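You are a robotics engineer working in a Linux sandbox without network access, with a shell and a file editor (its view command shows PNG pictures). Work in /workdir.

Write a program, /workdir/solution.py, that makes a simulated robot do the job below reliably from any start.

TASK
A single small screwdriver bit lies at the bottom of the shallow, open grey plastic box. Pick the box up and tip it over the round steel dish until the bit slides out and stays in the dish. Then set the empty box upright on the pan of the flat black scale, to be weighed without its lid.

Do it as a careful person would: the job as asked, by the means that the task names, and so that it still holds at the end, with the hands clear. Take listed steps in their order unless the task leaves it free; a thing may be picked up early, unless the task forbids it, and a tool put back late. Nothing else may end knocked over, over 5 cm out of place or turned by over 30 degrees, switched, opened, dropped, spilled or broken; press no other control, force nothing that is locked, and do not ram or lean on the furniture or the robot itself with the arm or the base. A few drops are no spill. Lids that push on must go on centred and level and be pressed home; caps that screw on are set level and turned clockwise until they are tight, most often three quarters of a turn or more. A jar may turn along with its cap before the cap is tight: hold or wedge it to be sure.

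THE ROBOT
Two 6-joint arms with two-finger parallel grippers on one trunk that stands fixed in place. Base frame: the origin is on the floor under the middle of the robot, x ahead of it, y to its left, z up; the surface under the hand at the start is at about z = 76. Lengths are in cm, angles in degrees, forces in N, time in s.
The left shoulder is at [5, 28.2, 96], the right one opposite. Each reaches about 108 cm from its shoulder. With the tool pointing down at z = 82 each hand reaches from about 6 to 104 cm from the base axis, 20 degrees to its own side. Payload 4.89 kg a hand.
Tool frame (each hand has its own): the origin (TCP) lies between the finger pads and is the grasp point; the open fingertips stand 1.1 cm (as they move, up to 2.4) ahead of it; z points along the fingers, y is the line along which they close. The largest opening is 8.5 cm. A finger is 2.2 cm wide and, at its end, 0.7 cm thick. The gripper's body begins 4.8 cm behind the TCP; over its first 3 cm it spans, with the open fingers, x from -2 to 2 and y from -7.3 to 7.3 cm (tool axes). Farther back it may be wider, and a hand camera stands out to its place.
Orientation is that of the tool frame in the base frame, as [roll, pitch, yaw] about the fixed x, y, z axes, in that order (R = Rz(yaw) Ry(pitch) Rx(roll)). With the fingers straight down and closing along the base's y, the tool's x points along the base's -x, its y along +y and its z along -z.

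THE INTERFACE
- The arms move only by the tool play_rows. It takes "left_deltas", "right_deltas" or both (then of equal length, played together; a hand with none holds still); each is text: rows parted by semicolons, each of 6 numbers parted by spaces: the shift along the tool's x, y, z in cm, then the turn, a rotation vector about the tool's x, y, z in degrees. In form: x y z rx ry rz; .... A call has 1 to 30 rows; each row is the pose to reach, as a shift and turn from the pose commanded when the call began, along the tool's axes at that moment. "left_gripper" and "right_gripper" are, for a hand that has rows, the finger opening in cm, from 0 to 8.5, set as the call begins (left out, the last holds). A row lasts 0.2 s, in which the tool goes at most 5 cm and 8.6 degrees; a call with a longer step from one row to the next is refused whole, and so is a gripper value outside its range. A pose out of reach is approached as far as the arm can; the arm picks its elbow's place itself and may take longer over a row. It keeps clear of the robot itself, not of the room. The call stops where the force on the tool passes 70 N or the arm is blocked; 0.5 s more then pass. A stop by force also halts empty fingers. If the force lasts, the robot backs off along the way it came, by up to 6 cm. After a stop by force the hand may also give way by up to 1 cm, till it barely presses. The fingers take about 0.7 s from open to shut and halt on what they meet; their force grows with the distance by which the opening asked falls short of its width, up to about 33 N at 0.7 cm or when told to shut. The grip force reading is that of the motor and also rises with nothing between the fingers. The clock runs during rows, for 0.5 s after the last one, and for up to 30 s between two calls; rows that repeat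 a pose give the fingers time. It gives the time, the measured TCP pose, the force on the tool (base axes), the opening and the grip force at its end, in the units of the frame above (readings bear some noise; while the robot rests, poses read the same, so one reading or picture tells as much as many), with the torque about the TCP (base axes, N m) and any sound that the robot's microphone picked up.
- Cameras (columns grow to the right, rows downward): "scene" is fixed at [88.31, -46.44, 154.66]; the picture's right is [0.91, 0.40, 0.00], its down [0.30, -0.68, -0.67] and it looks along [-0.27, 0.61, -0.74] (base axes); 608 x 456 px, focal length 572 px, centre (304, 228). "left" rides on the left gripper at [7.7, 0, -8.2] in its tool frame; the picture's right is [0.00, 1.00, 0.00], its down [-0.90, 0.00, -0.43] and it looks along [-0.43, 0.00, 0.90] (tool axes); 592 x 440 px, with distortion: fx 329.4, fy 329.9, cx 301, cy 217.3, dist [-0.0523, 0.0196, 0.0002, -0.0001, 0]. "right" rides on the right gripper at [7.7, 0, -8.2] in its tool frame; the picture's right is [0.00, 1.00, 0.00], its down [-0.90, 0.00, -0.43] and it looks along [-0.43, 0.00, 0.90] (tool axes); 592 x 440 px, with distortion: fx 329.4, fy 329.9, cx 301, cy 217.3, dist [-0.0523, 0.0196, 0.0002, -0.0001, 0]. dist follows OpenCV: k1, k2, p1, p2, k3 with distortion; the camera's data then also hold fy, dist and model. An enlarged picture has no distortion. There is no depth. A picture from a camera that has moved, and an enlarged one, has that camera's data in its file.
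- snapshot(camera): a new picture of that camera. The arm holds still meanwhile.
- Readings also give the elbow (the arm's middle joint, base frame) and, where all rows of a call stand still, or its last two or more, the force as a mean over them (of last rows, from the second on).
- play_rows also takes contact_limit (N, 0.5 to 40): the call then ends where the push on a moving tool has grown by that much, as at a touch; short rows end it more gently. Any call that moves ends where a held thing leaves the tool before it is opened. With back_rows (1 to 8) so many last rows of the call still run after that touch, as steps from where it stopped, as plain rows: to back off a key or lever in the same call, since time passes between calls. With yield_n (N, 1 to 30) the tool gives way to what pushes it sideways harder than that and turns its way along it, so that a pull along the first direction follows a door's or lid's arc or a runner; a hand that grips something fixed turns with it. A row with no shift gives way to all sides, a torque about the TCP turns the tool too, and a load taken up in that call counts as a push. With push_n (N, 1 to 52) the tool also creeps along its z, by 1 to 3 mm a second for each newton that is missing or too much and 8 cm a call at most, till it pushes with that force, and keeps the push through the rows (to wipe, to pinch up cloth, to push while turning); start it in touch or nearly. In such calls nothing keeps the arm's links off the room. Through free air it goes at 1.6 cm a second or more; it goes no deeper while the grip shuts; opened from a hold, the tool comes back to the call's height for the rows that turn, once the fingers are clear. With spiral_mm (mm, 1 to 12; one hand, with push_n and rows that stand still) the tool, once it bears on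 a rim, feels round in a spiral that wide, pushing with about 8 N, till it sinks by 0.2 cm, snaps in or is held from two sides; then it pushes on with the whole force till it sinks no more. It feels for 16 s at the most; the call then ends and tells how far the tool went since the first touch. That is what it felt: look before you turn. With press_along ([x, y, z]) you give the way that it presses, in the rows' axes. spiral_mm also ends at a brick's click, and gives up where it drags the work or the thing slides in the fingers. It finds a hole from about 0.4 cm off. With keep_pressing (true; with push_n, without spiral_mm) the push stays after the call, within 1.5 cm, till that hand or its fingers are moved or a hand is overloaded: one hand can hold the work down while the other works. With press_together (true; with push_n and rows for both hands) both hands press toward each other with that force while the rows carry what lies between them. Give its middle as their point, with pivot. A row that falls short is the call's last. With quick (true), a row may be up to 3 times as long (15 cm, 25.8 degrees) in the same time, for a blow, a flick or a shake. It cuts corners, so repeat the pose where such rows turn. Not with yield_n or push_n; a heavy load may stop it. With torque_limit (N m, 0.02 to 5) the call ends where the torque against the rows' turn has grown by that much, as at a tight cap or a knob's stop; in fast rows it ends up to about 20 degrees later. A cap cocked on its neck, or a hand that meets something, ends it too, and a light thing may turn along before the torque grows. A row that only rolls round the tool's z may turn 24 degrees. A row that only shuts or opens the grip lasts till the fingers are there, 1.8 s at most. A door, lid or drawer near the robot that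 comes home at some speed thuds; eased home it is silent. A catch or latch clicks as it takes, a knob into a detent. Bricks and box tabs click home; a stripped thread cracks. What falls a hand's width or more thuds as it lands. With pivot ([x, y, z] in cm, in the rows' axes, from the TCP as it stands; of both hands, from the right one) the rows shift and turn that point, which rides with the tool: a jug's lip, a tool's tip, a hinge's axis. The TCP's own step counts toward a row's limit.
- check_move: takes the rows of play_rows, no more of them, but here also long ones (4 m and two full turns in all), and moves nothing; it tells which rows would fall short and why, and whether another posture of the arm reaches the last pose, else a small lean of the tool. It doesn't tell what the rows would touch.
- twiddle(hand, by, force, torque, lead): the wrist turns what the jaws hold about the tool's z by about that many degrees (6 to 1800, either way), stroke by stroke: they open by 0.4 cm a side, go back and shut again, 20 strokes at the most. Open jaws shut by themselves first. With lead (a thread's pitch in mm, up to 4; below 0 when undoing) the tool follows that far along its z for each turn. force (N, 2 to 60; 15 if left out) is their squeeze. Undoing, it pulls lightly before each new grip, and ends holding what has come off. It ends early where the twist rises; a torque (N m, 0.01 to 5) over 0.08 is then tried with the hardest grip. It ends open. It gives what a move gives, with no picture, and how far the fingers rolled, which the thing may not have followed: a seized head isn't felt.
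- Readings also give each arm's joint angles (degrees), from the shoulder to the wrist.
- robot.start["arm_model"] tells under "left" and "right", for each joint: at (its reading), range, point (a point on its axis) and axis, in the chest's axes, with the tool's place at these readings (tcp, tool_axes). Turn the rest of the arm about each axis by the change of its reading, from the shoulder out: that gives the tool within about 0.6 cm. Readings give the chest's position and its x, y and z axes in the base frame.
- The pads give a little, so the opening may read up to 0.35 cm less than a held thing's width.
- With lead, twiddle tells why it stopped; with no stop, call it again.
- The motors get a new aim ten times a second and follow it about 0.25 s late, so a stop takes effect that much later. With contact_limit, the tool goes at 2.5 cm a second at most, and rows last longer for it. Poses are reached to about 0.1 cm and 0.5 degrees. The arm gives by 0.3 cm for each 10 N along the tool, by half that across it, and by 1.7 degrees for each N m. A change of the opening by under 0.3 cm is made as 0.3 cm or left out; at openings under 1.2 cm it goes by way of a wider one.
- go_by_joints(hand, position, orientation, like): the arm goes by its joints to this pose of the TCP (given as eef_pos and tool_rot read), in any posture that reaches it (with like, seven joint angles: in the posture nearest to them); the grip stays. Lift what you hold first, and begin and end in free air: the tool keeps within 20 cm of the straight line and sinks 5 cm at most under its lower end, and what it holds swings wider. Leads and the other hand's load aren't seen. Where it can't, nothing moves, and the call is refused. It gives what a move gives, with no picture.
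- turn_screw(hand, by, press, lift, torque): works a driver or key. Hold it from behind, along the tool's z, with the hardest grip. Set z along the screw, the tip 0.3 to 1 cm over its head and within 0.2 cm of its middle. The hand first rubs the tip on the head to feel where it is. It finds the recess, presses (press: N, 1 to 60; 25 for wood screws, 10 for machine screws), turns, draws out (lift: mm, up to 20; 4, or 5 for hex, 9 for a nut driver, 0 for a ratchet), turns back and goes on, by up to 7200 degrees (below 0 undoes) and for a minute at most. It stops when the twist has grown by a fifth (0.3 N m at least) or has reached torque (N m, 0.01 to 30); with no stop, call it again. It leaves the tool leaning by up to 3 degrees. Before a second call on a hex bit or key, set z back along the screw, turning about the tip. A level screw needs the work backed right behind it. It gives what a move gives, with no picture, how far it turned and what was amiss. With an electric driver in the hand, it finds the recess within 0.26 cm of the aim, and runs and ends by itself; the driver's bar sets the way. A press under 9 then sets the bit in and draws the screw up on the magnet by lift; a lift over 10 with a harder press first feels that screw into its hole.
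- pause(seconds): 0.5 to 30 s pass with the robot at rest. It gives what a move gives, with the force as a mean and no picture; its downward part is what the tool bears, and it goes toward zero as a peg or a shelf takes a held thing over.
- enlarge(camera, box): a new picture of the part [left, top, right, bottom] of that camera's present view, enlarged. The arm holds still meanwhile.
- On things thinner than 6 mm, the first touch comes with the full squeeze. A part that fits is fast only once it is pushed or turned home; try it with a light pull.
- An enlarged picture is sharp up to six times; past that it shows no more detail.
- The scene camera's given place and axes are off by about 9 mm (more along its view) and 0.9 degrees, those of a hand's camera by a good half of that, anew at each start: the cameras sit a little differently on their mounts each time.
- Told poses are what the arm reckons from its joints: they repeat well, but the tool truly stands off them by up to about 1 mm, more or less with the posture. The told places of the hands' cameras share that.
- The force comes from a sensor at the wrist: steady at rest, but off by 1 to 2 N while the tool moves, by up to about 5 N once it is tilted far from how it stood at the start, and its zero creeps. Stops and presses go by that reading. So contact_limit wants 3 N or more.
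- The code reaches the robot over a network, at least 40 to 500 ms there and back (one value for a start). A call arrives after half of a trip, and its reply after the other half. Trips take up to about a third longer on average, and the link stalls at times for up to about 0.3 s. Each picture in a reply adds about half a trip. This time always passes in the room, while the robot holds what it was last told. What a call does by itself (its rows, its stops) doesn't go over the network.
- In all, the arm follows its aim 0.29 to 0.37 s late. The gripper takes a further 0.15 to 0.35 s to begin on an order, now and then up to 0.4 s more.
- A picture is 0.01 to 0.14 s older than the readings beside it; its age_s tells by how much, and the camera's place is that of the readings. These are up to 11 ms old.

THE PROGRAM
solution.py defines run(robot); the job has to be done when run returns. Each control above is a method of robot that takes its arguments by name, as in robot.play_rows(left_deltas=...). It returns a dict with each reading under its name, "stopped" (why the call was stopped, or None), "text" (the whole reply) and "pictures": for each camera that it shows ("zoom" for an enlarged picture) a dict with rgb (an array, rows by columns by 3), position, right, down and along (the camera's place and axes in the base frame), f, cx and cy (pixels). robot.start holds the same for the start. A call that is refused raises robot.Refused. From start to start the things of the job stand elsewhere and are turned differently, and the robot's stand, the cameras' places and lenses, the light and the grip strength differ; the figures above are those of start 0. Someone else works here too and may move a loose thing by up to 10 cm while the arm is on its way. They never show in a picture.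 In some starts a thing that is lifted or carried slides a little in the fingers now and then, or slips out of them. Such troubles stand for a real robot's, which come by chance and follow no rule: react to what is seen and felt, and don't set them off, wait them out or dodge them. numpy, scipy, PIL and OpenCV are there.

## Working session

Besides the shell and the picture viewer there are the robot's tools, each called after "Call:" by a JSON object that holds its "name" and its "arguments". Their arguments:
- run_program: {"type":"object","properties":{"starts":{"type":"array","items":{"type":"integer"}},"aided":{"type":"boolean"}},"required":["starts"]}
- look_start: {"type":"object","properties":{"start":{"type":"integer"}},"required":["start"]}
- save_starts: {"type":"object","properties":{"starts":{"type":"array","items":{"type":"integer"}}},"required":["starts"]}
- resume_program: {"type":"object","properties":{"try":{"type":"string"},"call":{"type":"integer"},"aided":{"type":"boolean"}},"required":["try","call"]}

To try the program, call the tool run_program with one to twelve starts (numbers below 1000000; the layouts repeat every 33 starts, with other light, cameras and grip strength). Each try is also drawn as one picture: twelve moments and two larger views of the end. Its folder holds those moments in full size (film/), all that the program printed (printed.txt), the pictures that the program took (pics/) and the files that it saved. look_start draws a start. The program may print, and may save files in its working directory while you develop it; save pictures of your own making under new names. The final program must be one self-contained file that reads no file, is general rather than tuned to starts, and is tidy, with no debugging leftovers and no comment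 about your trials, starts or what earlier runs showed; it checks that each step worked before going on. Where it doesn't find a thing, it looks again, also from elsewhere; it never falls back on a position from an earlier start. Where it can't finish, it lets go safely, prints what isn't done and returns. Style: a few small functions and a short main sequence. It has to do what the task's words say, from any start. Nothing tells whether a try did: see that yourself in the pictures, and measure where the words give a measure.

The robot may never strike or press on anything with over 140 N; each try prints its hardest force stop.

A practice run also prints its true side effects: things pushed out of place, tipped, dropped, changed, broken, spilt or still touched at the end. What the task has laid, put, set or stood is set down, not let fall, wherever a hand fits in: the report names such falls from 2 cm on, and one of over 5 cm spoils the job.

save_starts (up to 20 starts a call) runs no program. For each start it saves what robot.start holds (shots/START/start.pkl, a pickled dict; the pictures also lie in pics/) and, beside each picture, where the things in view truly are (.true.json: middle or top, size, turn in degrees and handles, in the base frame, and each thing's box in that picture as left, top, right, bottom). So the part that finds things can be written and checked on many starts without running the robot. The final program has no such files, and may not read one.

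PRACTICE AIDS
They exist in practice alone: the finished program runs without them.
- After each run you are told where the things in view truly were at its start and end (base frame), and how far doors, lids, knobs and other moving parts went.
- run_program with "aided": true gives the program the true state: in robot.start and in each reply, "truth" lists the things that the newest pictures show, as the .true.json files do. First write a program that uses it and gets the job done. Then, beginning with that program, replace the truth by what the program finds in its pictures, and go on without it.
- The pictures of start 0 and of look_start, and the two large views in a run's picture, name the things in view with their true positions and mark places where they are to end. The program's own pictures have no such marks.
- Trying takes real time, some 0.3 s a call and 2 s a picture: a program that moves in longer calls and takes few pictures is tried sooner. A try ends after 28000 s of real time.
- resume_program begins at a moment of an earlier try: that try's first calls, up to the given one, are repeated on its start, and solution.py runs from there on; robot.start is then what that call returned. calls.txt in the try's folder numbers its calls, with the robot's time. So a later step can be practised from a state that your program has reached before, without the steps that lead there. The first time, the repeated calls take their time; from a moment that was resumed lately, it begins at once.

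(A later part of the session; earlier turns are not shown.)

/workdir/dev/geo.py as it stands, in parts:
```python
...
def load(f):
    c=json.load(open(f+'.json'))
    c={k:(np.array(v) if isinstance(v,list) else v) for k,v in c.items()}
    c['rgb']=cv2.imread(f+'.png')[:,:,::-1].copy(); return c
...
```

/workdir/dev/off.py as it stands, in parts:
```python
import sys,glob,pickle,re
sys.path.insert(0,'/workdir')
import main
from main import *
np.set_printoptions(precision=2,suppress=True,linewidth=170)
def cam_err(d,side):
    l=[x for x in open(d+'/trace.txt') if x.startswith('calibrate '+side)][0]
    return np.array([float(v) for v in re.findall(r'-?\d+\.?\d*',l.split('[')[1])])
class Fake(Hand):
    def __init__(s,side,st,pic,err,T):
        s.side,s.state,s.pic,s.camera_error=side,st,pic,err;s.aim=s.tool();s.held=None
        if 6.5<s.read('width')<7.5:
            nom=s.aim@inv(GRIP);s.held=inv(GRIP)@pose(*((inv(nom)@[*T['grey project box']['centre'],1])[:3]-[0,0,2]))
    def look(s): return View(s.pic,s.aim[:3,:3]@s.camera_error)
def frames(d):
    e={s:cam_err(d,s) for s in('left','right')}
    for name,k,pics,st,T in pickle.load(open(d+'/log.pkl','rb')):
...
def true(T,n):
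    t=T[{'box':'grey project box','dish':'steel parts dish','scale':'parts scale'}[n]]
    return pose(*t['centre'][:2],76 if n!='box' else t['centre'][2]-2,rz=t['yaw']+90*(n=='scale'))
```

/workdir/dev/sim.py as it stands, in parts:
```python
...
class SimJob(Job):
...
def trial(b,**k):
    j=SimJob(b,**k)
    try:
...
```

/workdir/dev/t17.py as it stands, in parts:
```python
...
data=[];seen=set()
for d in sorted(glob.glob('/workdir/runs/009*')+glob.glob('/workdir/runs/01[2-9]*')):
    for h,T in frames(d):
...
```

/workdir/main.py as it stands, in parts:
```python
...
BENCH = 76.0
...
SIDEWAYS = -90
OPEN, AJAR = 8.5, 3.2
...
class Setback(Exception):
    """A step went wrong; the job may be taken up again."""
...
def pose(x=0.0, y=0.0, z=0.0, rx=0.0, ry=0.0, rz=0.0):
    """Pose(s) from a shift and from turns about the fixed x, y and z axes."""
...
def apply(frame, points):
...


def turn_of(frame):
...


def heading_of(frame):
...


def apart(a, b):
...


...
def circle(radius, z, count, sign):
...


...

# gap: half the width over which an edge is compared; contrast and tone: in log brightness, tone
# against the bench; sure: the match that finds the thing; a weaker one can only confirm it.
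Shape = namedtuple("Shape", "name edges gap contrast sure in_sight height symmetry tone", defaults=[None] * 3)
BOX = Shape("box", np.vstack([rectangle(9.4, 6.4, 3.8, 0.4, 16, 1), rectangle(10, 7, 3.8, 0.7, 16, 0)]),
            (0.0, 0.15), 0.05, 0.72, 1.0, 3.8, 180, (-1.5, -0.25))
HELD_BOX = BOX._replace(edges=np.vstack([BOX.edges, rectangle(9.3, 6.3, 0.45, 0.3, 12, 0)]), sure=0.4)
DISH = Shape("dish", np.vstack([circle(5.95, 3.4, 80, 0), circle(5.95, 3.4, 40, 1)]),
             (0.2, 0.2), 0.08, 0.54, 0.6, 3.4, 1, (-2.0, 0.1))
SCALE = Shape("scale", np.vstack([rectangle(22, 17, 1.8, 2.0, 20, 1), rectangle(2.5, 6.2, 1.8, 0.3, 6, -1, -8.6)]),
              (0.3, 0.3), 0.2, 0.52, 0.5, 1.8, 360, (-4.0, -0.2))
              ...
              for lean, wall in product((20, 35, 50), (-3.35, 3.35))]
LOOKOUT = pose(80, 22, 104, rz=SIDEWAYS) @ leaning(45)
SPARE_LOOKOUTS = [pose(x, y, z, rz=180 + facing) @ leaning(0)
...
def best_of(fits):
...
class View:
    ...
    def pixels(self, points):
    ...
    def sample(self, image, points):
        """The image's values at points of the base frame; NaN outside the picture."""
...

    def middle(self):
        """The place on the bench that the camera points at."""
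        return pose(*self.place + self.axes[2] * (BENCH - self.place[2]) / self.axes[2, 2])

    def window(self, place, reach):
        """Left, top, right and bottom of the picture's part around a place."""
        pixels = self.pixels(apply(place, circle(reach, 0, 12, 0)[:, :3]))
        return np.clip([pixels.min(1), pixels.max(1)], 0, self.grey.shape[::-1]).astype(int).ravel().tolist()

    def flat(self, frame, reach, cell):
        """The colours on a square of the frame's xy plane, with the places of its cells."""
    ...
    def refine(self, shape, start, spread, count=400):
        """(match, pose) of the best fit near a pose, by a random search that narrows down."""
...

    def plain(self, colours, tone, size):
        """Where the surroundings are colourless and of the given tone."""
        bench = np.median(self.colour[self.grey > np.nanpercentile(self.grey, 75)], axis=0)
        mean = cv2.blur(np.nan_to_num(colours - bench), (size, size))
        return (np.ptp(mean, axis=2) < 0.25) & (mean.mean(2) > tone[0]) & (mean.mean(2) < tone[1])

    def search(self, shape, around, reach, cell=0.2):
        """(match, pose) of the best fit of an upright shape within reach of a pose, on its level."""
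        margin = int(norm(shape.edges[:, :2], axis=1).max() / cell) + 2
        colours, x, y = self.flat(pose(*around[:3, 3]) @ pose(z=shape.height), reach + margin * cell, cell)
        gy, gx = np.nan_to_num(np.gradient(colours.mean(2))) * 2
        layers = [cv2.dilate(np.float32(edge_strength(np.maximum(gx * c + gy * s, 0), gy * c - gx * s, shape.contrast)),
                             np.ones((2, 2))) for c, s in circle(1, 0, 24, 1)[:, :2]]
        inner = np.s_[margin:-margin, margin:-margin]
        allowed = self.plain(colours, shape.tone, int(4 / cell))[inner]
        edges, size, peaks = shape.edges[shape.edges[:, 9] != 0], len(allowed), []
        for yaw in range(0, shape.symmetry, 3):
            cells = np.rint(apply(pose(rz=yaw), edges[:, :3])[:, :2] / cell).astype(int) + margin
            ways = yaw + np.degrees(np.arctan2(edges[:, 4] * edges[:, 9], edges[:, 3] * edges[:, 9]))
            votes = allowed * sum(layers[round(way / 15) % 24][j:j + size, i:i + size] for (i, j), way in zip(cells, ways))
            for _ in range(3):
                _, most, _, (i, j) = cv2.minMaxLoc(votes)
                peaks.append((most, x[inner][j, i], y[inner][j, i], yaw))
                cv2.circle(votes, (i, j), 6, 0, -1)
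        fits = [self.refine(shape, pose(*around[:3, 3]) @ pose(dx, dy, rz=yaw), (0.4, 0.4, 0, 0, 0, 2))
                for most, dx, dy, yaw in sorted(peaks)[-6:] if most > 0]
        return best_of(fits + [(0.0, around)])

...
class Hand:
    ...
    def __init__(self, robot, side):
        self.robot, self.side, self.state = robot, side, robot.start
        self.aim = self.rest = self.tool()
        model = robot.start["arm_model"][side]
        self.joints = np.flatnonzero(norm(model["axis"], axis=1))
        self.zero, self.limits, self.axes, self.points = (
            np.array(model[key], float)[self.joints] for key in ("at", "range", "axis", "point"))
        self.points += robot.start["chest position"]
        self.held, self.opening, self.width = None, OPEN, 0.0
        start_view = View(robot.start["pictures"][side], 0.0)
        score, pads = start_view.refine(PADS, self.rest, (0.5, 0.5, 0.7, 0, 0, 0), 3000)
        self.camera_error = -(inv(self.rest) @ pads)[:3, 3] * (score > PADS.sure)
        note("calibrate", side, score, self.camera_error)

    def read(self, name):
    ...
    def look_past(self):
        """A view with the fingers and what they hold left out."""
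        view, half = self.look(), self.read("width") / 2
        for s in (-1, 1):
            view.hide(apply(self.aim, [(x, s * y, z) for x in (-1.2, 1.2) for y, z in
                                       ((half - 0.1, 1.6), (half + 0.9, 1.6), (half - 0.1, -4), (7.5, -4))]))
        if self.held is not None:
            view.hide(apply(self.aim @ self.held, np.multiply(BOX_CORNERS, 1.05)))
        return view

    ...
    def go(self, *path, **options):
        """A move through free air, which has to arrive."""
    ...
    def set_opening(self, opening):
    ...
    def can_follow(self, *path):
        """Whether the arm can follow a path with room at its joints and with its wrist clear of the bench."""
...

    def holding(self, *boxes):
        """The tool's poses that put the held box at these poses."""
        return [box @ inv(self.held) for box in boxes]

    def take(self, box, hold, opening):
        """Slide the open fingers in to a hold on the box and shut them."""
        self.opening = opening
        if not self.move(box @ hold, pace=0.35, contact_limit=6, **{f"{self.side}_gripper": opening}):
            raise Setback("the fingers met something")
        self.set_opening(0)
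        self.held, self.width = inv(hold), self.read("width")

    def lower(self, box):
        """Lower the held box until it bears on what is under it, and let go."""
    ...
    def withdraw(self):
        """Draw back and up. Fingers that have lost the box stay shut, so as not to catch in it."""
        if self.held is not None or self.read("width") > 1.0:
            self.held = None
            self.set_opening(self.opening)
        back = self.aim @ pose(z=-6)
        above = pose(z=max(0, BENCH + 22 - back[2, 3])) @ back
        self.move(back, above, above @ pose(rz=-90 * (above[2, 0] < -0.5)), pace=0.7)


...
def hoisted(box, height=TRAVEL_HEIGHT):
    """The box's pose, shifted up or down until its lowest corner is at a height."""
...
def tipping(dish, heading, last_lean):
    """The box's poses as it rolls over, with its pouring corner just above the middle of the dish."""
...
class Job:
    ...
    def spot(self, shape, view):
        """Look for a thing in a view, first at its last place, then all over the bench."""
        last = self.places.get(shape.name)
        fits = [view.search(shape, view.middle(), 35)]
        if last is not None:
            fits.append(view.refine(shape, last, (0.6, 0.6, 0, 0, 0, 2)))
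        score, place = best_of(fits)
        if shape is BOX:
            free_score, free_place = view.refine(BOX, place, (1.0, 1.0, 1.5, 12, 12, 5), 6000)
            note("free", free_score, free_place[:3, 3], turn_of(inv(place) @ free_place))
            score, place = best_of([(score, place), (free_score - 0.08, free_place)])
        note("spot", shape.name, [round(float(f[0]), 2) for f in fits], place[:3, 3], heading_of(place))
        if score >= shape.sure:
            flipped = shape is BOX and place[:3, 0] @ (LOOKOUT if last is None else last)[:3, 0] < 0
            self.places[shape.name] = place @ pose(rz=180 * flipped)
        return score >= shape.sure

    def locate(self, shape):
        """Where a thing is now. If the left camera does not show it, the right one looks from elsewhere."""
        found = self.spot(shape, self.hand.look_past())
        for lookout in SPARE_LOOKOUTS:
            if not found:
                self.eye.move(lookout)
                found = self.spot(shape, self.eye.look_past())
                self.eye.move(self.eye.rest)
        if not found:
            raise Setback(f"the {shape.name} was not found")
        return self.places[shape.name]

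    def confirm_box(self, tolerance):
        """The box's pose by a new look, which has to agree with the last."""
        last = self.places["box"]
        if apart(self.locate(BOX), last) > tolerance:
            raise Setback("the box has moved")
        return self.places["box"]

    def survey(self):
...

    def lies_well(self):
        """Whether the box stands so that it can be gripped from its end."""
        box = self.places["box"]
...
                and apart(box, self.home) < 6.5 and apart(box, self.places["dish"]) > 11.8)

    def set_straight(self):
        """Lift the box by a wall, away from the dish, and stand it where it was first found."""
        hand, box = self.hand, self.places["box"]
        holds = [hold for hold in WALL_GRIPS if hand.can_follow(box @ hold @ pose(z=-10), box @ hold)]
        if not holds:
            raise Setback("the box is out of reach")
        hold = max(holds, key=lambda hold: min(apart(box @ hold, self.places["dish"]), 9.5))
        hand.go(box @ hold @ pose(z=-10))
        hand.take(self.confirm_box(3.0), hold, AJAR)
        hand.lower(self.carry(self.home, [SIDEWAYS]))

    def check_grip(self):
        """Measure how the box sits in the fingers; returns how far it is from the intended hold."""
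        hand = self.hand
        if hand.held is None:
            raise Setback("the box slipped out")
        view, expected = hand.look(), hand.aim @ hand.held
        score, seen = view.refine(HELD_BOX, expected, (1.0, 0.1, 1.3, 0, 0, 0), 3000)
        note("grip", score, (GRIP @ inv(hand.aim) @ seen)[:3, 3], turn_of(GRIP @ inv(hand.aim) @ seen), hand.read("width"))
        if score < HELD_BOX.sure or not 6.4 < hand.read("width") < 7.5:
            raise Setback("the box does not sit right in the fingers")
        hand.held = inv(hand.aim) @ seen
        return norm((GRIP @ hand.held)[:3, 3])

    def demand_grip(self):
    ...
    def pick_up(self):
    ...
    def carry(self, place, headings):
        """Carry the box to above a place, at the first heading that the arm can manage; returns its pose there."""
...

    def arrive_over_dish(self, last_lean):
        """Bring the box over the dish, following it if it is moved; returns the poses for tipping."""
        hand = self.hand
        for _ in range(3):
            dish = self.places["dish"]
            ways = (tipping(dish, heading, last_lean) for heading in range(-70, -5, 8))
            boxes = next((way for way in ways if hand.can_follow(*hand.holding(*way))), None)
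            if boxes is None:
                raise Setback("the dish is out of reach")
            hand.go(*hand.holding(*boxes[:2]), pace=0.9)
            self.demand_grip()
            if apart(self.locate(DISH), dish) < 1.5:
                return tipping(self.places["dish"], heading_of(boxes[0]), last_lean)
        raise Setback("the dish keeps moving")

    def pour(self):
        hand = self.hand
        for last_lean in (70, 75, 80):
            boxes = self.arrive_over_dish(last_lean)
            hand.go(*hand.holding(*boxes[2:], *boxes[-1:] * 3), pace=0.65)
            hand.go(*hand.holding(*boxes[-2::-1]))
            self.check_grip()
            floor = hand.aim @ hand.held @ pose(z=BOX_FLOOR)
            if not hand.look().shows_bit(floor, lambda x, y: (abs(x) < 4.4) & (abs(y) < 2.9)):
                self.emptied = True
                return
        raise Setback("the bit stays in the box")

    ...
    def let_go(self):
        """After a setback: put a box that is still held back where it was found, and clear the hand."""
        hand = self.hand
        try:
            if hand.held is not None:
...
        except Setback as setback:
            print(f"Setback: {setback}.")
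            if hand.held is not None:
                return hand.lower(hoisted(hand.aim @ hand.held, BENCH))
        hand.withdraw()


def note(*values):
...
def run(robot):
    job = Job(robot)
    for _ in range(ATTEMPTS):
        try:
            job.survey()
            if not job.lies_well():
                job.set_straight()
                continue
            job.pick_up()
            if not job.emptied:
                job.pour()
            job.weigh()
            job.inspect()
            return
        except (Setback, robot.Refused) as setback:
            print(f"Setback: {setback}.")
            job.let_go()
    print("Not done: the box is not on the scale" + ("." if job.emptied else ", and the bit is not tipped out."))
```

View /workdir/pics/v.jpg

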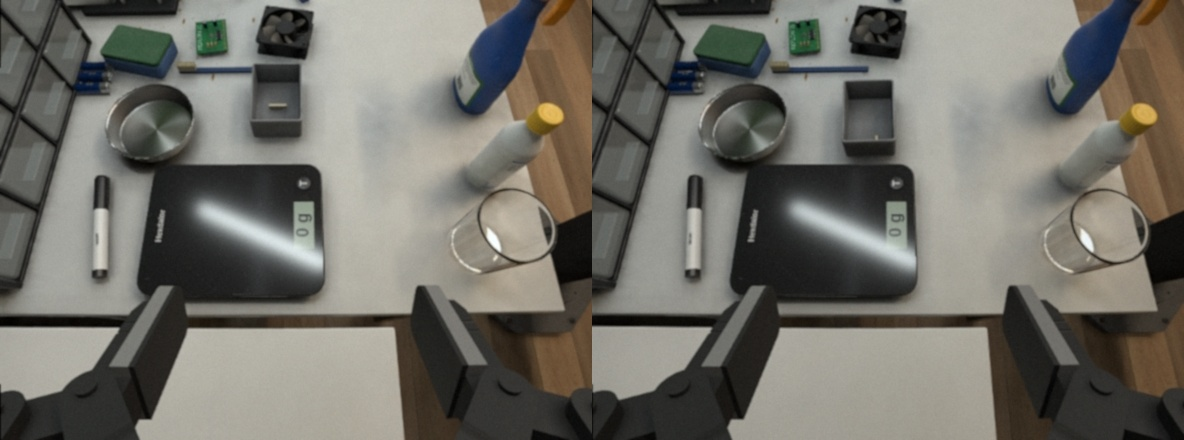

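```bash
cd /workdir/dev && cat > t18.py <<'E'
from off import *
import cv2,collections
R=collections.defaultdict(list);seen=set()
for d in sorted(glob.glob('/workdir/runs/009*')+glob.glob('/workdir/runs/01[0-9]*')):
  try:
    for h,T in frames(d):
        b=T['grey project box']
        key=(d,h.side,tuple(np.round(h.aim[:3,3])),tuple(np.round(b['centre'])))
        if key in seen or 'parts scale' not in T: continue
        seen.add(key);v=h.look_past();D=true(T,'dish')
        bench=np.median(v.colour[v.grey>np.nanpercentile(v.grey,75)],axis=0)
        for n,P,H in(('box',true(T,'box'),3.8),('fan',pose(D[0,3]-17.8,D[1,3]-18+2,76),3.8),('dish',D,3.4),('scale',true(T,'scale'),1.8)):
            if n=='box' and h.read('width')<8: continue
            c,x,y=v.flat(pose(*P[:3,3])@pose(z=H),3,.2)
            g=v.sample(v.grey,apply(pose(*P[:3,3])@pose(z=H),np.dstack([x,y,0*x])))
            if np.isnan(g).any(): continue
            m=(c-bench).mean((0,1));R[n,h.side,'look' if apart(h.aim,LOOKOUT)<1 and h.side=='left' else 'other'].append((m.mean(),np.ptp(m)))
  except Exception as e: print(d,repr(e))
np.set_printoptions(precision=2)
for k,v in sorted(R.items()):
    v=np.array(v);print(k,len(v),np.percentile(v[:,0],[0,5,50,95,100]),v[:,1].max().round(2))
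E
OMP_NUM_THREADS=1 python3 t18.py; python3 - <<'E'
import pickle
for k in(4,7):
    L=pickle.load(open(f'/workdir/runs/014_start{k}/log.pkl','rb'))
    print([ (round(s['clock']),s['left_width']) for n,kk,p,s,T in L if kk.get('camera')=='scene'])
E
```

```text
('box', 'left', 'look') 48 [-1.1  -1.04 -0.89 -0.74 -0.63] 0.08
('box', 'left', 'other') 91 [-1.35 -0.98 -0.76 -0.63 -0.6 ] 0.08
('box', 'right', 'other') 33 [-1.49 -0.84 -0.76 -0.67 -0.63] 0.07
('dish', 'left', 'look') 48 [-0.74 -0.73 -0.51 -0.33 -0.3 ] 0.07
('dish', 'left', 'other') 46 [-0.98 -0.89 -0.65 -0.45 -0.12] 0.08
('dish', 'right', 'other') 36 [-1.68 -1.18 -1.01 -0.91 -0.86] 0.05
('fan', 'left', 'look') 39 [-1.48 -1.45 -1.37 -1.29 -1.28] 0.08
('fan', 'left', 'other') 121 [-1.69 -1.63 -1.49 -1.05 -0.93] 0.1
('fan', 'right', 'other') 36 [-1.12 -1.07 -0.97 -0.89 -0.82] 0.06
('scale', 'left', 'look') 48 [-1.2  -1.11 -0.52 -0.27 -0.26] 0.11
('scale', 'left', 'other') 24 [-1.84 -1.54 -0.68 -0.56 -0.54] 0.08
('scale', 'right', 'other') 9 [-1.74 -1.72 -1.67 -0.79 -0.22] 0.07
[(36, 0.28), (161, 7.0)]
[(26, 0.27), (80, 7.11)]
```

```bash
cd /workdir/dev && cat > t19.py <<'E'
from off import *
import cv2,collections
R=collections.defaultdict(list);seen=set();data=[]
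for d in sorted(glob.glob('/workdir/runs/009*')+glob.glob('/workdir/runs/01[0-9]*')):
    for h,T in frames(d):
        b=T['grey project box']
        key=(d,h.side,tuple(np.round(h.aim[:3,3])),tuple(np.round(b['centre'])))
        if key in seen or 'parts scale' not in T: continue
        seen.add(key);v=h.look_past();D=true(T,'dish');data.append((d[-11:],h,T))
        for n,P,H in(('box',true(T,'box'),3.8),('fan',pose(D[0,3]-17.8,D[1,3]-18+2,76),3.8)):
            if n=='box' and h.read('width')<8: continue
            c,x,y=v.flat(pose(*P[:3,3])@pose(z=H),4,.2)
            if np.isnan(v.sample(v.grey,apply(pose(*P[:3,3])@pose(z=H),np.dstack([x,y,0*x])))[8:-8,8:-8]).any(): continue
            g=np.nan_to_num(c.mean(2))
            m=np.hypot(*np.gradient(g))[10:-10,10:-10];l=abs(cv2.Laplacian(cv2.GaussianBlur(g,(0,0),1),-1))[10:-10,10:-10]
            R[n,h.side,'look' if apart(h.aim,LOOKOUT)<1 and h.side=='left' else 'other'].append((m.mean(),l.mean(),np.minimum(m,.08).mean()))
pickle.dump(data,open('all.pkl','wb'))
np.set_printoptions(precision=3)
for k,v in sorted(R.items()):
    v=np.array(v);print(k,len(v),*[np.percentile(v[:,i],[0,5,50,95,100]) for i in range(3)])
E
OMP_NUM_THREADS=1 python3 t19.py
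```

```text
('box', 'left', 'look') 48 [0.033 0.039 0.065 0.089 0.093] [0.01  0.013 0.028 0.037 0.045] [0.03  0.032 0.043 0.052 0.053]
('box', 'left', 'other') 91 [0.019 0.023 0.067 0.099 0.112] [0.007 0.008 0.035 0.05  0.059] [0.019 0.023 0.037 0.051 0.054]
('box', 'right', 'other') 33 [0.02  0.033 0.044 0.074 0.078] [0.01  0.014 0.022 0.04  0.041] [0.018 0.03  0.037 0.041 0.042]
('fan', 'left', 'look') 39 [0.157 0.167 0.204 0.247 0.253] [0.076 0.085 0.111 0.134 0.14 ] [0.059 0.061 0.062 0.065 0.066]
('fan', 'left', 'other') 132 [0.157 0.185 0.251 0.295 0.312] [0.081 0.094 0.139 0.167 0.175] [0.06  0.061 0.063 0.067 0.071]
('fan', 'right', 'other') 36 [0.133 0.136 0.177 0.215 0.218] [0.07  0.071 0.094 0.114 0.121] [0.062 0.063 0.066 0.068 0.069]
```

```bash
cd /workdir && python3 - <<'E'
s=open('main.py').read()
def rep(a,b):
    global s
    assert s.count(a)==1,(a,s.count(a))
    s=s.replace(a,b)
rep('''# gap: half the width over which an edge is compared; contrast and tone: in log brightness, tone
# against the bench; sure: the match that finds the thing; a weaker one can only confirm it.
Shape = namedtuple("Shape", "name edges gap contrast sure in_sight height symmetry tone", defaults=[None] * 3)''',
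'''# gap: least and greatest distance at which the two sides of an edge are compared
# contrast: the step in log brightness that makes an edge
# sure: the match that counts as a find
# in_sight: the share of the edges that is expected in the picture
# tone, grain: range of log brightness against the bench, and greatest roughness, in the thing's middle
Shape = namedtuple("Shape", "name edges gap contrast sure in_sight height symmetry tone grain",
                   defaults=(None, None, None, np.inf))''')
rep("3.8, 180, (-1.5, -0.25))","3.8, 180, (-1.5, -0.25), 0.13)")
rep('''    def plain(self, colours, tone, size):
        """Where the surroundings are colourless and of the given tone."""
        bench = np.median(self.colour[self.grey > np.nanpercentile(self.grey, 75)], axis=0)
        mean = cv2.blur(np.nan_to_num(colours - bench), (size, size))
        return (np.ptp(mean, axis=2) < 0.25) & (mean.mean(2) > tone[0]) & (mean.mean(2) < tone[1])
''','''    def plain(self, shape, colours, size):
        """Where the surroundings are colourless and have the shape's tone and grain."""
        bench = np.median(self.colour[self.grey > np.nanpercentile(self.grey, 75)], axis=0)
        mean = cv2.blur(np.nan_to_num(colours - bench), (size, size))
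        grain = cv2.blur(np.nan_to_num(np.hypot(*np.gradient(colours.mean(2)))), (size, size))
        return (np.ptp(mean, axis=2) < 0.25) & (np.digitize(mean.mean(2), shape.tone) == 1) & (grain < shape.grain)
''')
rep("self.plain(colours, shape.tone, int(4 / cell))","self.plain(shape, colours, int(4 / cell))")
# letting go
rep("self.held, self.opening, self.width = None, OPEN, 0.0","self.held, self.width = None, 0.0")
rep("        self.opening = opening\n","")
rep('''        """Draw back and up. Fingers that have lost the box stay shut, so as not to catch in it."""
        if self.held is not None or self.read("width") > 1.0:
            self.held = None
            self.set_opening(self.opening)
''','''        """Draw back and up. The fingers open only a little, so as not to wedge inside the box."""
        self.held = None
        self.set_opening(min(self.read("width") + 2.5, OPEN))
''')
rep('''            if hand.held is not None:
                return hand.lower(self.carry(self.home, [SIDEWAYS]))
        except Setback as setback:
            print(f"Setback: {setback}.")
            if hand.held is not None:
                return hand.lower(hoisted(hand.aim @ hand.held, BENCH))
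        hand.withdraw()
''','''            if hand.held is not None and apart(hoisted(hand.box(), BENCH), self.picked_at) > 2.5:
                self.carry(self.home, [SIDEWAYS])
        except Setback as setback:
            print(f"Setback: {setback}.")
        if hand.held is None:
            hand.withdraw()
        else:
            hand.lower(hoisted(hand.box(), BENCH))
''')
s=s.replace("self.picked_at",'self.places["box"]')
s=s.replace("hand.aim @ hand.held","hand.box()")
rep('''    def holding(self, *boxes):''','''    def box(self):
        """The pose of the held box."""
        return self.aim @ self.held

    def holding(self, *boxes):''')
rep("apply(self.aim @ self.held, np.multiply","apply(self.box(), np.multiply")
open('main.py','w').write(s)
E
cd dev && cat > t20.py <<'E'
from off import *
import collections,time
from multiprocessing import Pool
data=[x for x in pickle.load(open('all.pkl','rb')) if x[1].side=='left' and apart(x[1].aim,LOOKOUT)<1]
def f(i):
    n,h,T=data[i];o=[]
    for S in(BOX,DISH,SCALE):
        v=h.look_past();P=true(T,S.name)
        j=Job.__new__(Job);j.places={}
        log=[];main.note=lambda *a:log.append(a)
        ok=j.spot(S,v);sc=log[-1][2][0];p=j.places.get(S.name,pose())
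        c=apply(p,[(0,0,2)])[0]-apply(P,[(0,0,2)])[0]
        r={'box':6.5,'dish':7,'scale':12}[S.name]
        v.picture=dict(v.picture);m=np.zeros(v.grey.shape,np.uint8)
        cv2.fillConvexPoly(m,cv2.convexHull(np.int32(v.pixels(apply(P,np.vstack([circle(r,0,12,0),circle(r,4,12,0)])[:,:3])).T.copy())),1)
        v.grey[m>0]=np.nan;v.colour[m>0]=np.nan
        s2,p2=v.search(S,v.middle(),35)
        o.append((ok,sc,norm(c),s2,p2[:2,3]-true(T,'dish')[:2,3]+(17,4)))
    return o
with Pool(2) as p: R=p.map(f,range(len(data)))
for k,S in enumerate((BOX,DISH,SCALE)):
    a=np.array([r[k][:4] for r in R],float)
    print(S.name,'found',a[:,0].mean(),'score',np.percentile(a[:,1],[0,10,50]),'err',np.percentile(a[:,2],[50,90,100]),'second',np.percentile(a[:,3],[50,90,100]),R[int(a[:,3].argmax())][k][4])
    for (n,h,T),r in zip(data,R):
        if not r[k][0] or r[k][2]>1.3: print('  ',n,T['grey project box']['centre'],T['grey project box']['tilt'],np.round(r[k][1:4],2))
E
OMP_NUM_THREADS=1 OPENBLAS_NUM_THREADS=1 python3 t20.py
```

```text
box found 1.0 score [0.64 0.81 0.86] err [0.71 1.76 2.23] second [0.57 0.66 0.8 ] [ -1.15 -11.26]
   010_start24 [83.0, -4.0, 78.0] 0 [0.86 1.91 0.54]
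   010_start26 [78.0, -9.0, 78.0] 0 [0.81 1.54 0.59]
   /014_start4 [83.0, -9.0, 78.0] 0 [0.79 2.05 0.57]
   /014_start4 [84.9, 7.5, 79.8] 0 [0.88 2.11 0.8 ]
   /014_start6 [82.1, 4.1, 79.8] 0 [0.85 2.23 0.57]
   /014_start6 [92.1, 7.6, 78.9] 17 [0.69 1.69 0.54]
   /014_start7 [83.4, 8.7, 79.8] 0 [0.85 2.   0.61]
dish found 1.0 score [0.56 0.61 0.69] err [0.48 0.88 1.2 ] second [0.44 0.47 0.5 ] [23.55 13.2 ]
scale found 1.0 score [0.62 0.68 0.78] err [0.29 0.45 0.73] second [0.4  0.55 0.58] [37.87 19.3 ]
```

```bash
cd /workdir/dev && cat > t21.py <<'E'
from off import *
import collections
R=collections.defaultdict(list)
for n0,h,T in pickle.load(open('all.pkl','rb')):
    v=h.look_past();D=true(T,'dish')
    for n,P,H in(('box',true(T,'box'),3.8),('fan',pose(D[0,3]-17.8,D[1,3]-18+1.5,76),3.8)):
        if n=='box' and h.read('width')<8: continue
        c,x,y=v.flat(pose(*P[:3,3])@pose(z=H),6,.2)
        if np.isnan(v.sample(v.grey,apply(pose(*P[:3,3])@pose(z=H),np.dstack([x,y,0*x])))[12:-12,12:-12]).any(): continue
        m=np.nan_to_num(np.hypot(*np.gradient(c.mean(2))))
        r=7 if n=='fan' else 2
        R[n,h.side,'look' if apart(h.aim,LOOKOUT)<1 and h.side=='left' else 'other'].append([cv2.blur(m,(k,k))[30-r:31+r,30-r:31+r].min() for k in(20,25,28)])
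np.set_printoptions(precision=3)
for k,v in sorted(R.items()):
    v=np.array(v);print(k,len(v),*[np.percentile(v[:,i],[0,5,50,95,100]) for i in range(3)])
E
OMP_NUM_THREADS=1 python3 t21.py
```

```text
('box', 'left', 'look') 48 [0.026 0.031 0.061 0.071 0.093] [0.035 0.042 0.062 0.082 0.084] [0.052 0.054 0.066 0.087 0.092]
('box', 'left', 'other') 88 [0.017 0.02  0.069 0.089 0.109] [0.023 0.026 0.059 0.091 0.1  ] [0.036 0.037 0.062 0.104 0.116]
('box', 'right', 'other') 33 [0.014 0.029 0.041 0.071 0.073] [0.02  0.032 0.042 0.061 0.063] [0.025 0.034 0.043 0.056 0.058]
('fan', 'left', 'look') 34 [0.107 0.108 0.144 0.155 0.16 ] [0.154 0.157 0.193 0.208 0.215] [0.158 0.164 0.195 0.22  0.222]
('fan', 'left', 'other') 100 [0.112 0.132 0.166 0.232 0.247] [0.132 0.147 0.212 0.285 0.3  ] [0.125 0.141 0.217 0.287 0.304]
('fan', 'right', 'other') 36 [0.101 0.103 0.116 0.126 0.131] [0.108 0.113 0.13  0.156 0.171] [0.113 0.117 0.133 0.154 0.165]
```

```bash
cd /workdir && python3 - <<'E'
s=open('main.py').read()
def rep(a,b):
    global s
    assert s.count(a)==1,(a,s.count(a))
    s=s.replace(a,b)
rep("(-1.5, -0.25), 0.13)","(-1.5, -0.25), 0.115)")
rep("int(4 / cell))[inner]","int(5 / cell))[inner]")
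a=s.index("        score, place = best_of(fits)\n"); b=s.index("    def locate(self")
s=s[:a]+'''        score, place = best_of(fits)
        if shape is BOX:
            place = place @ pose(rz=180 * (place[:3, 0] @ (LOOKOUT if last is None else last)[:3, 0] < 0))
            if score < BOX.sure or not self.lies_well(place):
                tilted_score, tilted = view.refine(BOX, place, (1.0, 1.0, 1.5, 12, 12, 5), 6000)
                note("free", tilted_score, tilted[:3, 3], turn_of(inv(place) @ tilted))
                score, place = best_of([(score, place), (tilted_score - 0.08, tilted)])
        note("spot", shape.name, [round(float(f[0]), 2) for f in fits], place[:3, 3], heading_of(place))
        if score >= shape.sure:
            self.places[shape.name] = place
        return score >= shape.sure

'''+s[b:]
a=s.index("    def lies_well"); b=s.index("    def set_straight")
s=s[:a]+'''    def lies_well(self, box):
        """Whether a box stands level, square and free, so that it can be gripped from its end."""
        return (box[2, 2] > 0.995 and abs(heading_of(box) - SIDEWAYS) < 12
                and (self.home is None or apart(box, self.home) < 4.5) and apart(box, self.places["dish"]) > 11.8)

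'''+s[b:]
rep("job.lies_well()",'job.lies_well(job.places["box"])')
open('main.py','w').write(s)
s=open('dev/t20.py').read()
rep("j.places={}","j.places={'dish':true(T,'dish')} if S is BOX else {};j.home=true(T,'dish')@pose(4,-17,0)")
open('dev/t20.py','w').write(s)
E
cd dev; OMP_NUM_THREADS=1 OPENBLAS_NUM_THREADS=1 python3 t20.py
```

```text
box found 1.0 score [0.64 0.81 0.86] err [0.63 1.2  2.23] second [0.57 0.66 0.68] [ 21.23 -18.87]
   /014_start4 [84.9, 7.5, 79.8] 0 [0.88 2.11 0.44]
   /014_start6 [82.1, 4.1, 79.8] 0 [0.85 2.23 0.57]
   /014_start6 [92.1, 7.6, 78.9] 17 [0.69 2.19 0.54]
   /014_start7 [83.4, 8.7, 79.8] 0 [0.85 2.   0.61]
dish found 1.0 score [0.56 0.61 0.69] err [0.48 0.88 1.2 ] second [0.44 0.47 0.5 ] [23.55 13.2 ]
scale found 1.0 score [0.62 0.68 0.78] err [0.3  0.45 0.73] second [0.4  0.55 0.58] [37.87 19.3 ]
```

```bash
cd /workdir/dev && cat >> t20.py <<'E'
for k,S in enumerate((BOX,DISH,SCALE)):
    m=np.array([r[k][1]-r[k][3] for r in R]);print(S.name,[(data[i][0],round(R[i][k][1],2),round(float(R[i][k][3]),2),R[i][k][4].round()) for i in np.argsort(m)[:5]])
import cv2
i=int(np.argmin([r[1][1] for r in R]));j=int(np.argmin([r[2][1]-r[2][3] for r in R]))
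cv2.imwrite('/workdir/pics/v.jpg',np.hstack([data[k][1].pic['rgb'][...,::-1] for k in(i,j)]))
E
OMP_NUM_THREADS=1 OPENBLAS_NUM_THREADS=1 python3 t20.py | tail -3
```

```text
box [('/014_start0', 0.64, 0.61, array([12., 22.])), ('/014_start0', 0.69, 0.6, array([12., 22.])), ('/014_start6', 0.69, 0.54, array([ 3., 16.])), ('012_start33', 0.84, 0.68, array([ 21., -19.])), ('/014_start4', 0.79, 0.57, array([-1., 15.]))]
dish [('011_start21', 0.56, 0.45, array([ 0., 17.])), ('010_start21', 0.56, 0.45, array([ 0., 17.])), ('/014_start2', 0.57, 0.45, array([-0., 16.])), ('/014_start2', 0.57, 0.45, array([ 0., 17.])), ('011_start21', 0.61, 0.49, array([23., 14.]))]
scale [('/014_start6', 0.62, 0.55, array([38., 19.])), ('009_start19', 0.62, 0.52, array([38., 19.])), ('/014_start6', 0.67, 0.57, array([17., 19.])), ('010_start22', 0.65, 0.53, array([38., 20.])), ('012_start22', 0.64, 0.52, array([38., 20.]))]
```

View /workdir/pics/v.jpg

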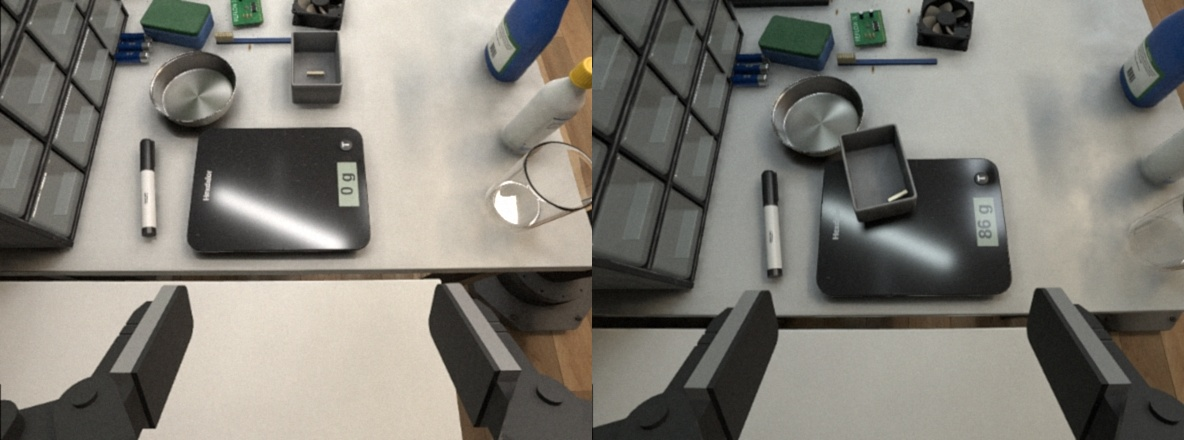

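```bash
cd /workdir && python3 - <<'E'
s=open('main.py').read()
def rep(a,b):
    global s
    assert s.count(a)==1,(a,s.count(a))
    s=s.replace(a,b)
a=s.index("    def middle(self)"); b=s.index("    def window(self")
s=s[:a]+s[b:]
rep("view.search(shape, view.middle(), 35)","view.search(shape, WORK_AREA, 27)")
rep("LOOKOUT = pose(80, 22","WORK_AREA = pose(80, 0, BENCH)\nLOOKOUT = pose(80, 22")
rep("self.flat(pose(*around[:3, 3]) @ pose(z=shape.height)","self.flat(around @ pose(z=shape.height)")
rep("self.refine(shape, pose(*around[:3, 3]) @ pose(dx","self.refine(shape, around @ pose(dx")
a=s.index("    def arrive_over_dish"); b=s.index("    def pour(self")
s=s[:a]+'''    def plan_tipping(self, last_lean):
        """The box's poses for tipping over the dish: over its middle, or else a little nearer."""
        for nearer, heading in product((0, 1.5), range(-70, -5, 8)):
            boxes = tipping(pose(-nearer) @ self.places["dish"], heading, last_lean)
            if self.hand.can_follow(*self.hand.holding(*boxes)):
                return boxes
        raise Setback("the dish is out of reach")

    def arrive_over_dish(self, last_lean):
        """Bring the box over the dish, following it if it is moved; returns the poses for tipping."""
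        for _ in range(3):
            dish, boxes = self.places["dish"], self.plan_tipping(last_lean)
            self.hand.go(*self.hand.holding(*boxes[:2]), pace=0.9)
            self.demand_grip()
            if apart(self.locate(DISH), dish) < 1.5:
                return [pose(*(self.places["dish"] - dish)[:3, 3]) @ box for box in boxes]
        raise Setback("the dish keeps moving")

'''+s[b:]
open('main.py','w').write(s)
s=open('dev/t20.py').read()
rep("v.middle(),35","WORK_AREA,27")
open('dev/t20.py','w').write(s)
E
cd dev; OMP_NUM_THREADS=1 OPENBLAS_NUM_THREADS=1 python3 t20.py | grep -v "^  "; cat > t22.py <<'E'
from sim import *
for b in((73,-4),(73,-9),(73,-14),(78,-4),(78,-9),(78,-14),(83,-4),(83,-9),(83,-14)):
    j=SimJob(b);j.survey();j.pick_up();hd=heading_of(j.plan_tipping(70)[0])
    print(b,round(hd),*[(dd,*trial(b,ddish=dd)) for dd in((0,0),(4,0),(6,0),(3,-4))])
E
OMP_NUM_THREADS=1 OPENBLAS_NUM_THREADS=1 python3 t22.py
```

```text
box found 1.0 score [0.63 0.81 0.86] err [0.63 1.23 2.23] second [0.56 0.59 0.68] [ 21.24 -18.87]
dish found 1.0 score [0.56 0.61 0.69] err [0.49 0.88 1.2 ] second [0.44 0.47 0.49] [23.1  14.25]
scale found 1.0 score [0.62 0.68 0.78] err [0.29 0.45 0.72] second [0.43 0.47 0.57] [16.59 19.4 ]
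box [('/014_start0', 0.64, 0.61, array([12., 22.])), ('/014_start0', 0.63, 0.6, array([12., 22.])), ('/014_start6', 0.69, 0.55, array([32., 22.])), ('012_start33', 0.84, 0.68, array([ 21., -19.])), ('/014_start4', 0.79, 0.57, array([-1., 15.]))]
dish [('011_start21', 0.56, 0.45, array([ 0., 17.])), ('010_start21', 0.56, 0.45, array([ 0., 17.])), ('/014_start2', 0.57, 0.45, array([-0., 16.])), ('/014_start2', 0.57, 0.45, array([ 0., 17.])), ('011_start21', 0.61, 0.49, array([23., 14.]))]
scale [('/014_start6', 0.67, 0.57, array([17., 19.])), ('/014_start6', 0.62, 0.45, array([  4., -17.])), ('009_start19', 0.62, 0.4, array([33., 18.])), ('/014_start6', 0.69, 0.45, array([5., 4.])), ('/014_start4', 0.72, 0.47, array([  4., -16.]))]
(73, -4) -70 ((0, 0), 'ok', np.float64(0.0), {}) ((4, 0), 'ok', np.float64(0.0), {'cab': (2.3, 'w3', 'pour')}) ((6, 0), 'ok', np.float64(0.0), {'cab': (2.0, 'w3', 'pour')}) ((3, -4), 'ok', np.float64(0.0), {})
(73, -9) -70 ((0, 0), 'ok', np.float64(0.0), {}) ((4, 0), 'ok', np.float64(0.0), {'cab': (2.3, 'w3', 'pour')}) ((6, 0), 'ok', np.float64(0.0), {'cab': (2.0, 'w3', 'pour')}) ((3, -4), 'ok', np.float64(0.0), {})
(73, -14) -70 ((0, 0), 'ok', np.float64(0.0), {}) ((4, 0), 'ok', np.float64(0.0), {}) ((6, 0), 'ok', np.float64(0.0), {}) ((3, -4), 'ok', np.float64(0.0), {})
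(78, -4) -70 ((0, 0), 'ok', np.float64(0.0), {}) ((4, 0), 'ok', np.float64(0.0), {}) ((6, 0), 'ok', np.float64(0.0), {}) ((3, -4), 'ok', np.float64(0.0), {})
(78, -9) -62 ((0, 0), 'ok', np.float64(0.0), {}) ((4, 0), 'ok', np.float64(0.0), {}) ((6, 0), 'ok', np.float64(0.0), {}) ((3, -4), 'ok', np.float64(0.0), {})
(78, -14) -54 ((0, 0), 'ok', np.float64(0.0), {}) ((4, 0), 'ok', np.float64(0.0), {}) ((6, 0), 'ok', np.float64(0.0), {}) ((3, -4), 'ok', np.float64(0.0), {})
(83, -4) -54 ((0, 0), 'ok', np.float64(0.0), {}) ((4, 0), 'ok', np.float64(0.0), {}) ((6, 0), 'ok', np.float64(0.0), {}) ((3, -4), 'ok', np.float64(0.0), {})
(83, -9) -46 ((0, 0), 'ok', np.float64(0.0), {}) ((4, 0), 'ok', np.float64(0.0), {}) ((6, 0), 'pour: the dish is out of reach', np.float64(0.0), {}) ((3, -4), 'ok', np.float64(0.0), {})
(83, -14) -38 ((0, 0), 'ok', np.float64(0.0), {}) ((4, 0), 'pour: the dish is out of reach', np.float64(0.0), {}) ((6, 0), 'pour: the dish is out of reach', np.float64(0.0), {}) ((3, -4), 'pour: the dish is out of reach', np.float64(0.0), {})
```

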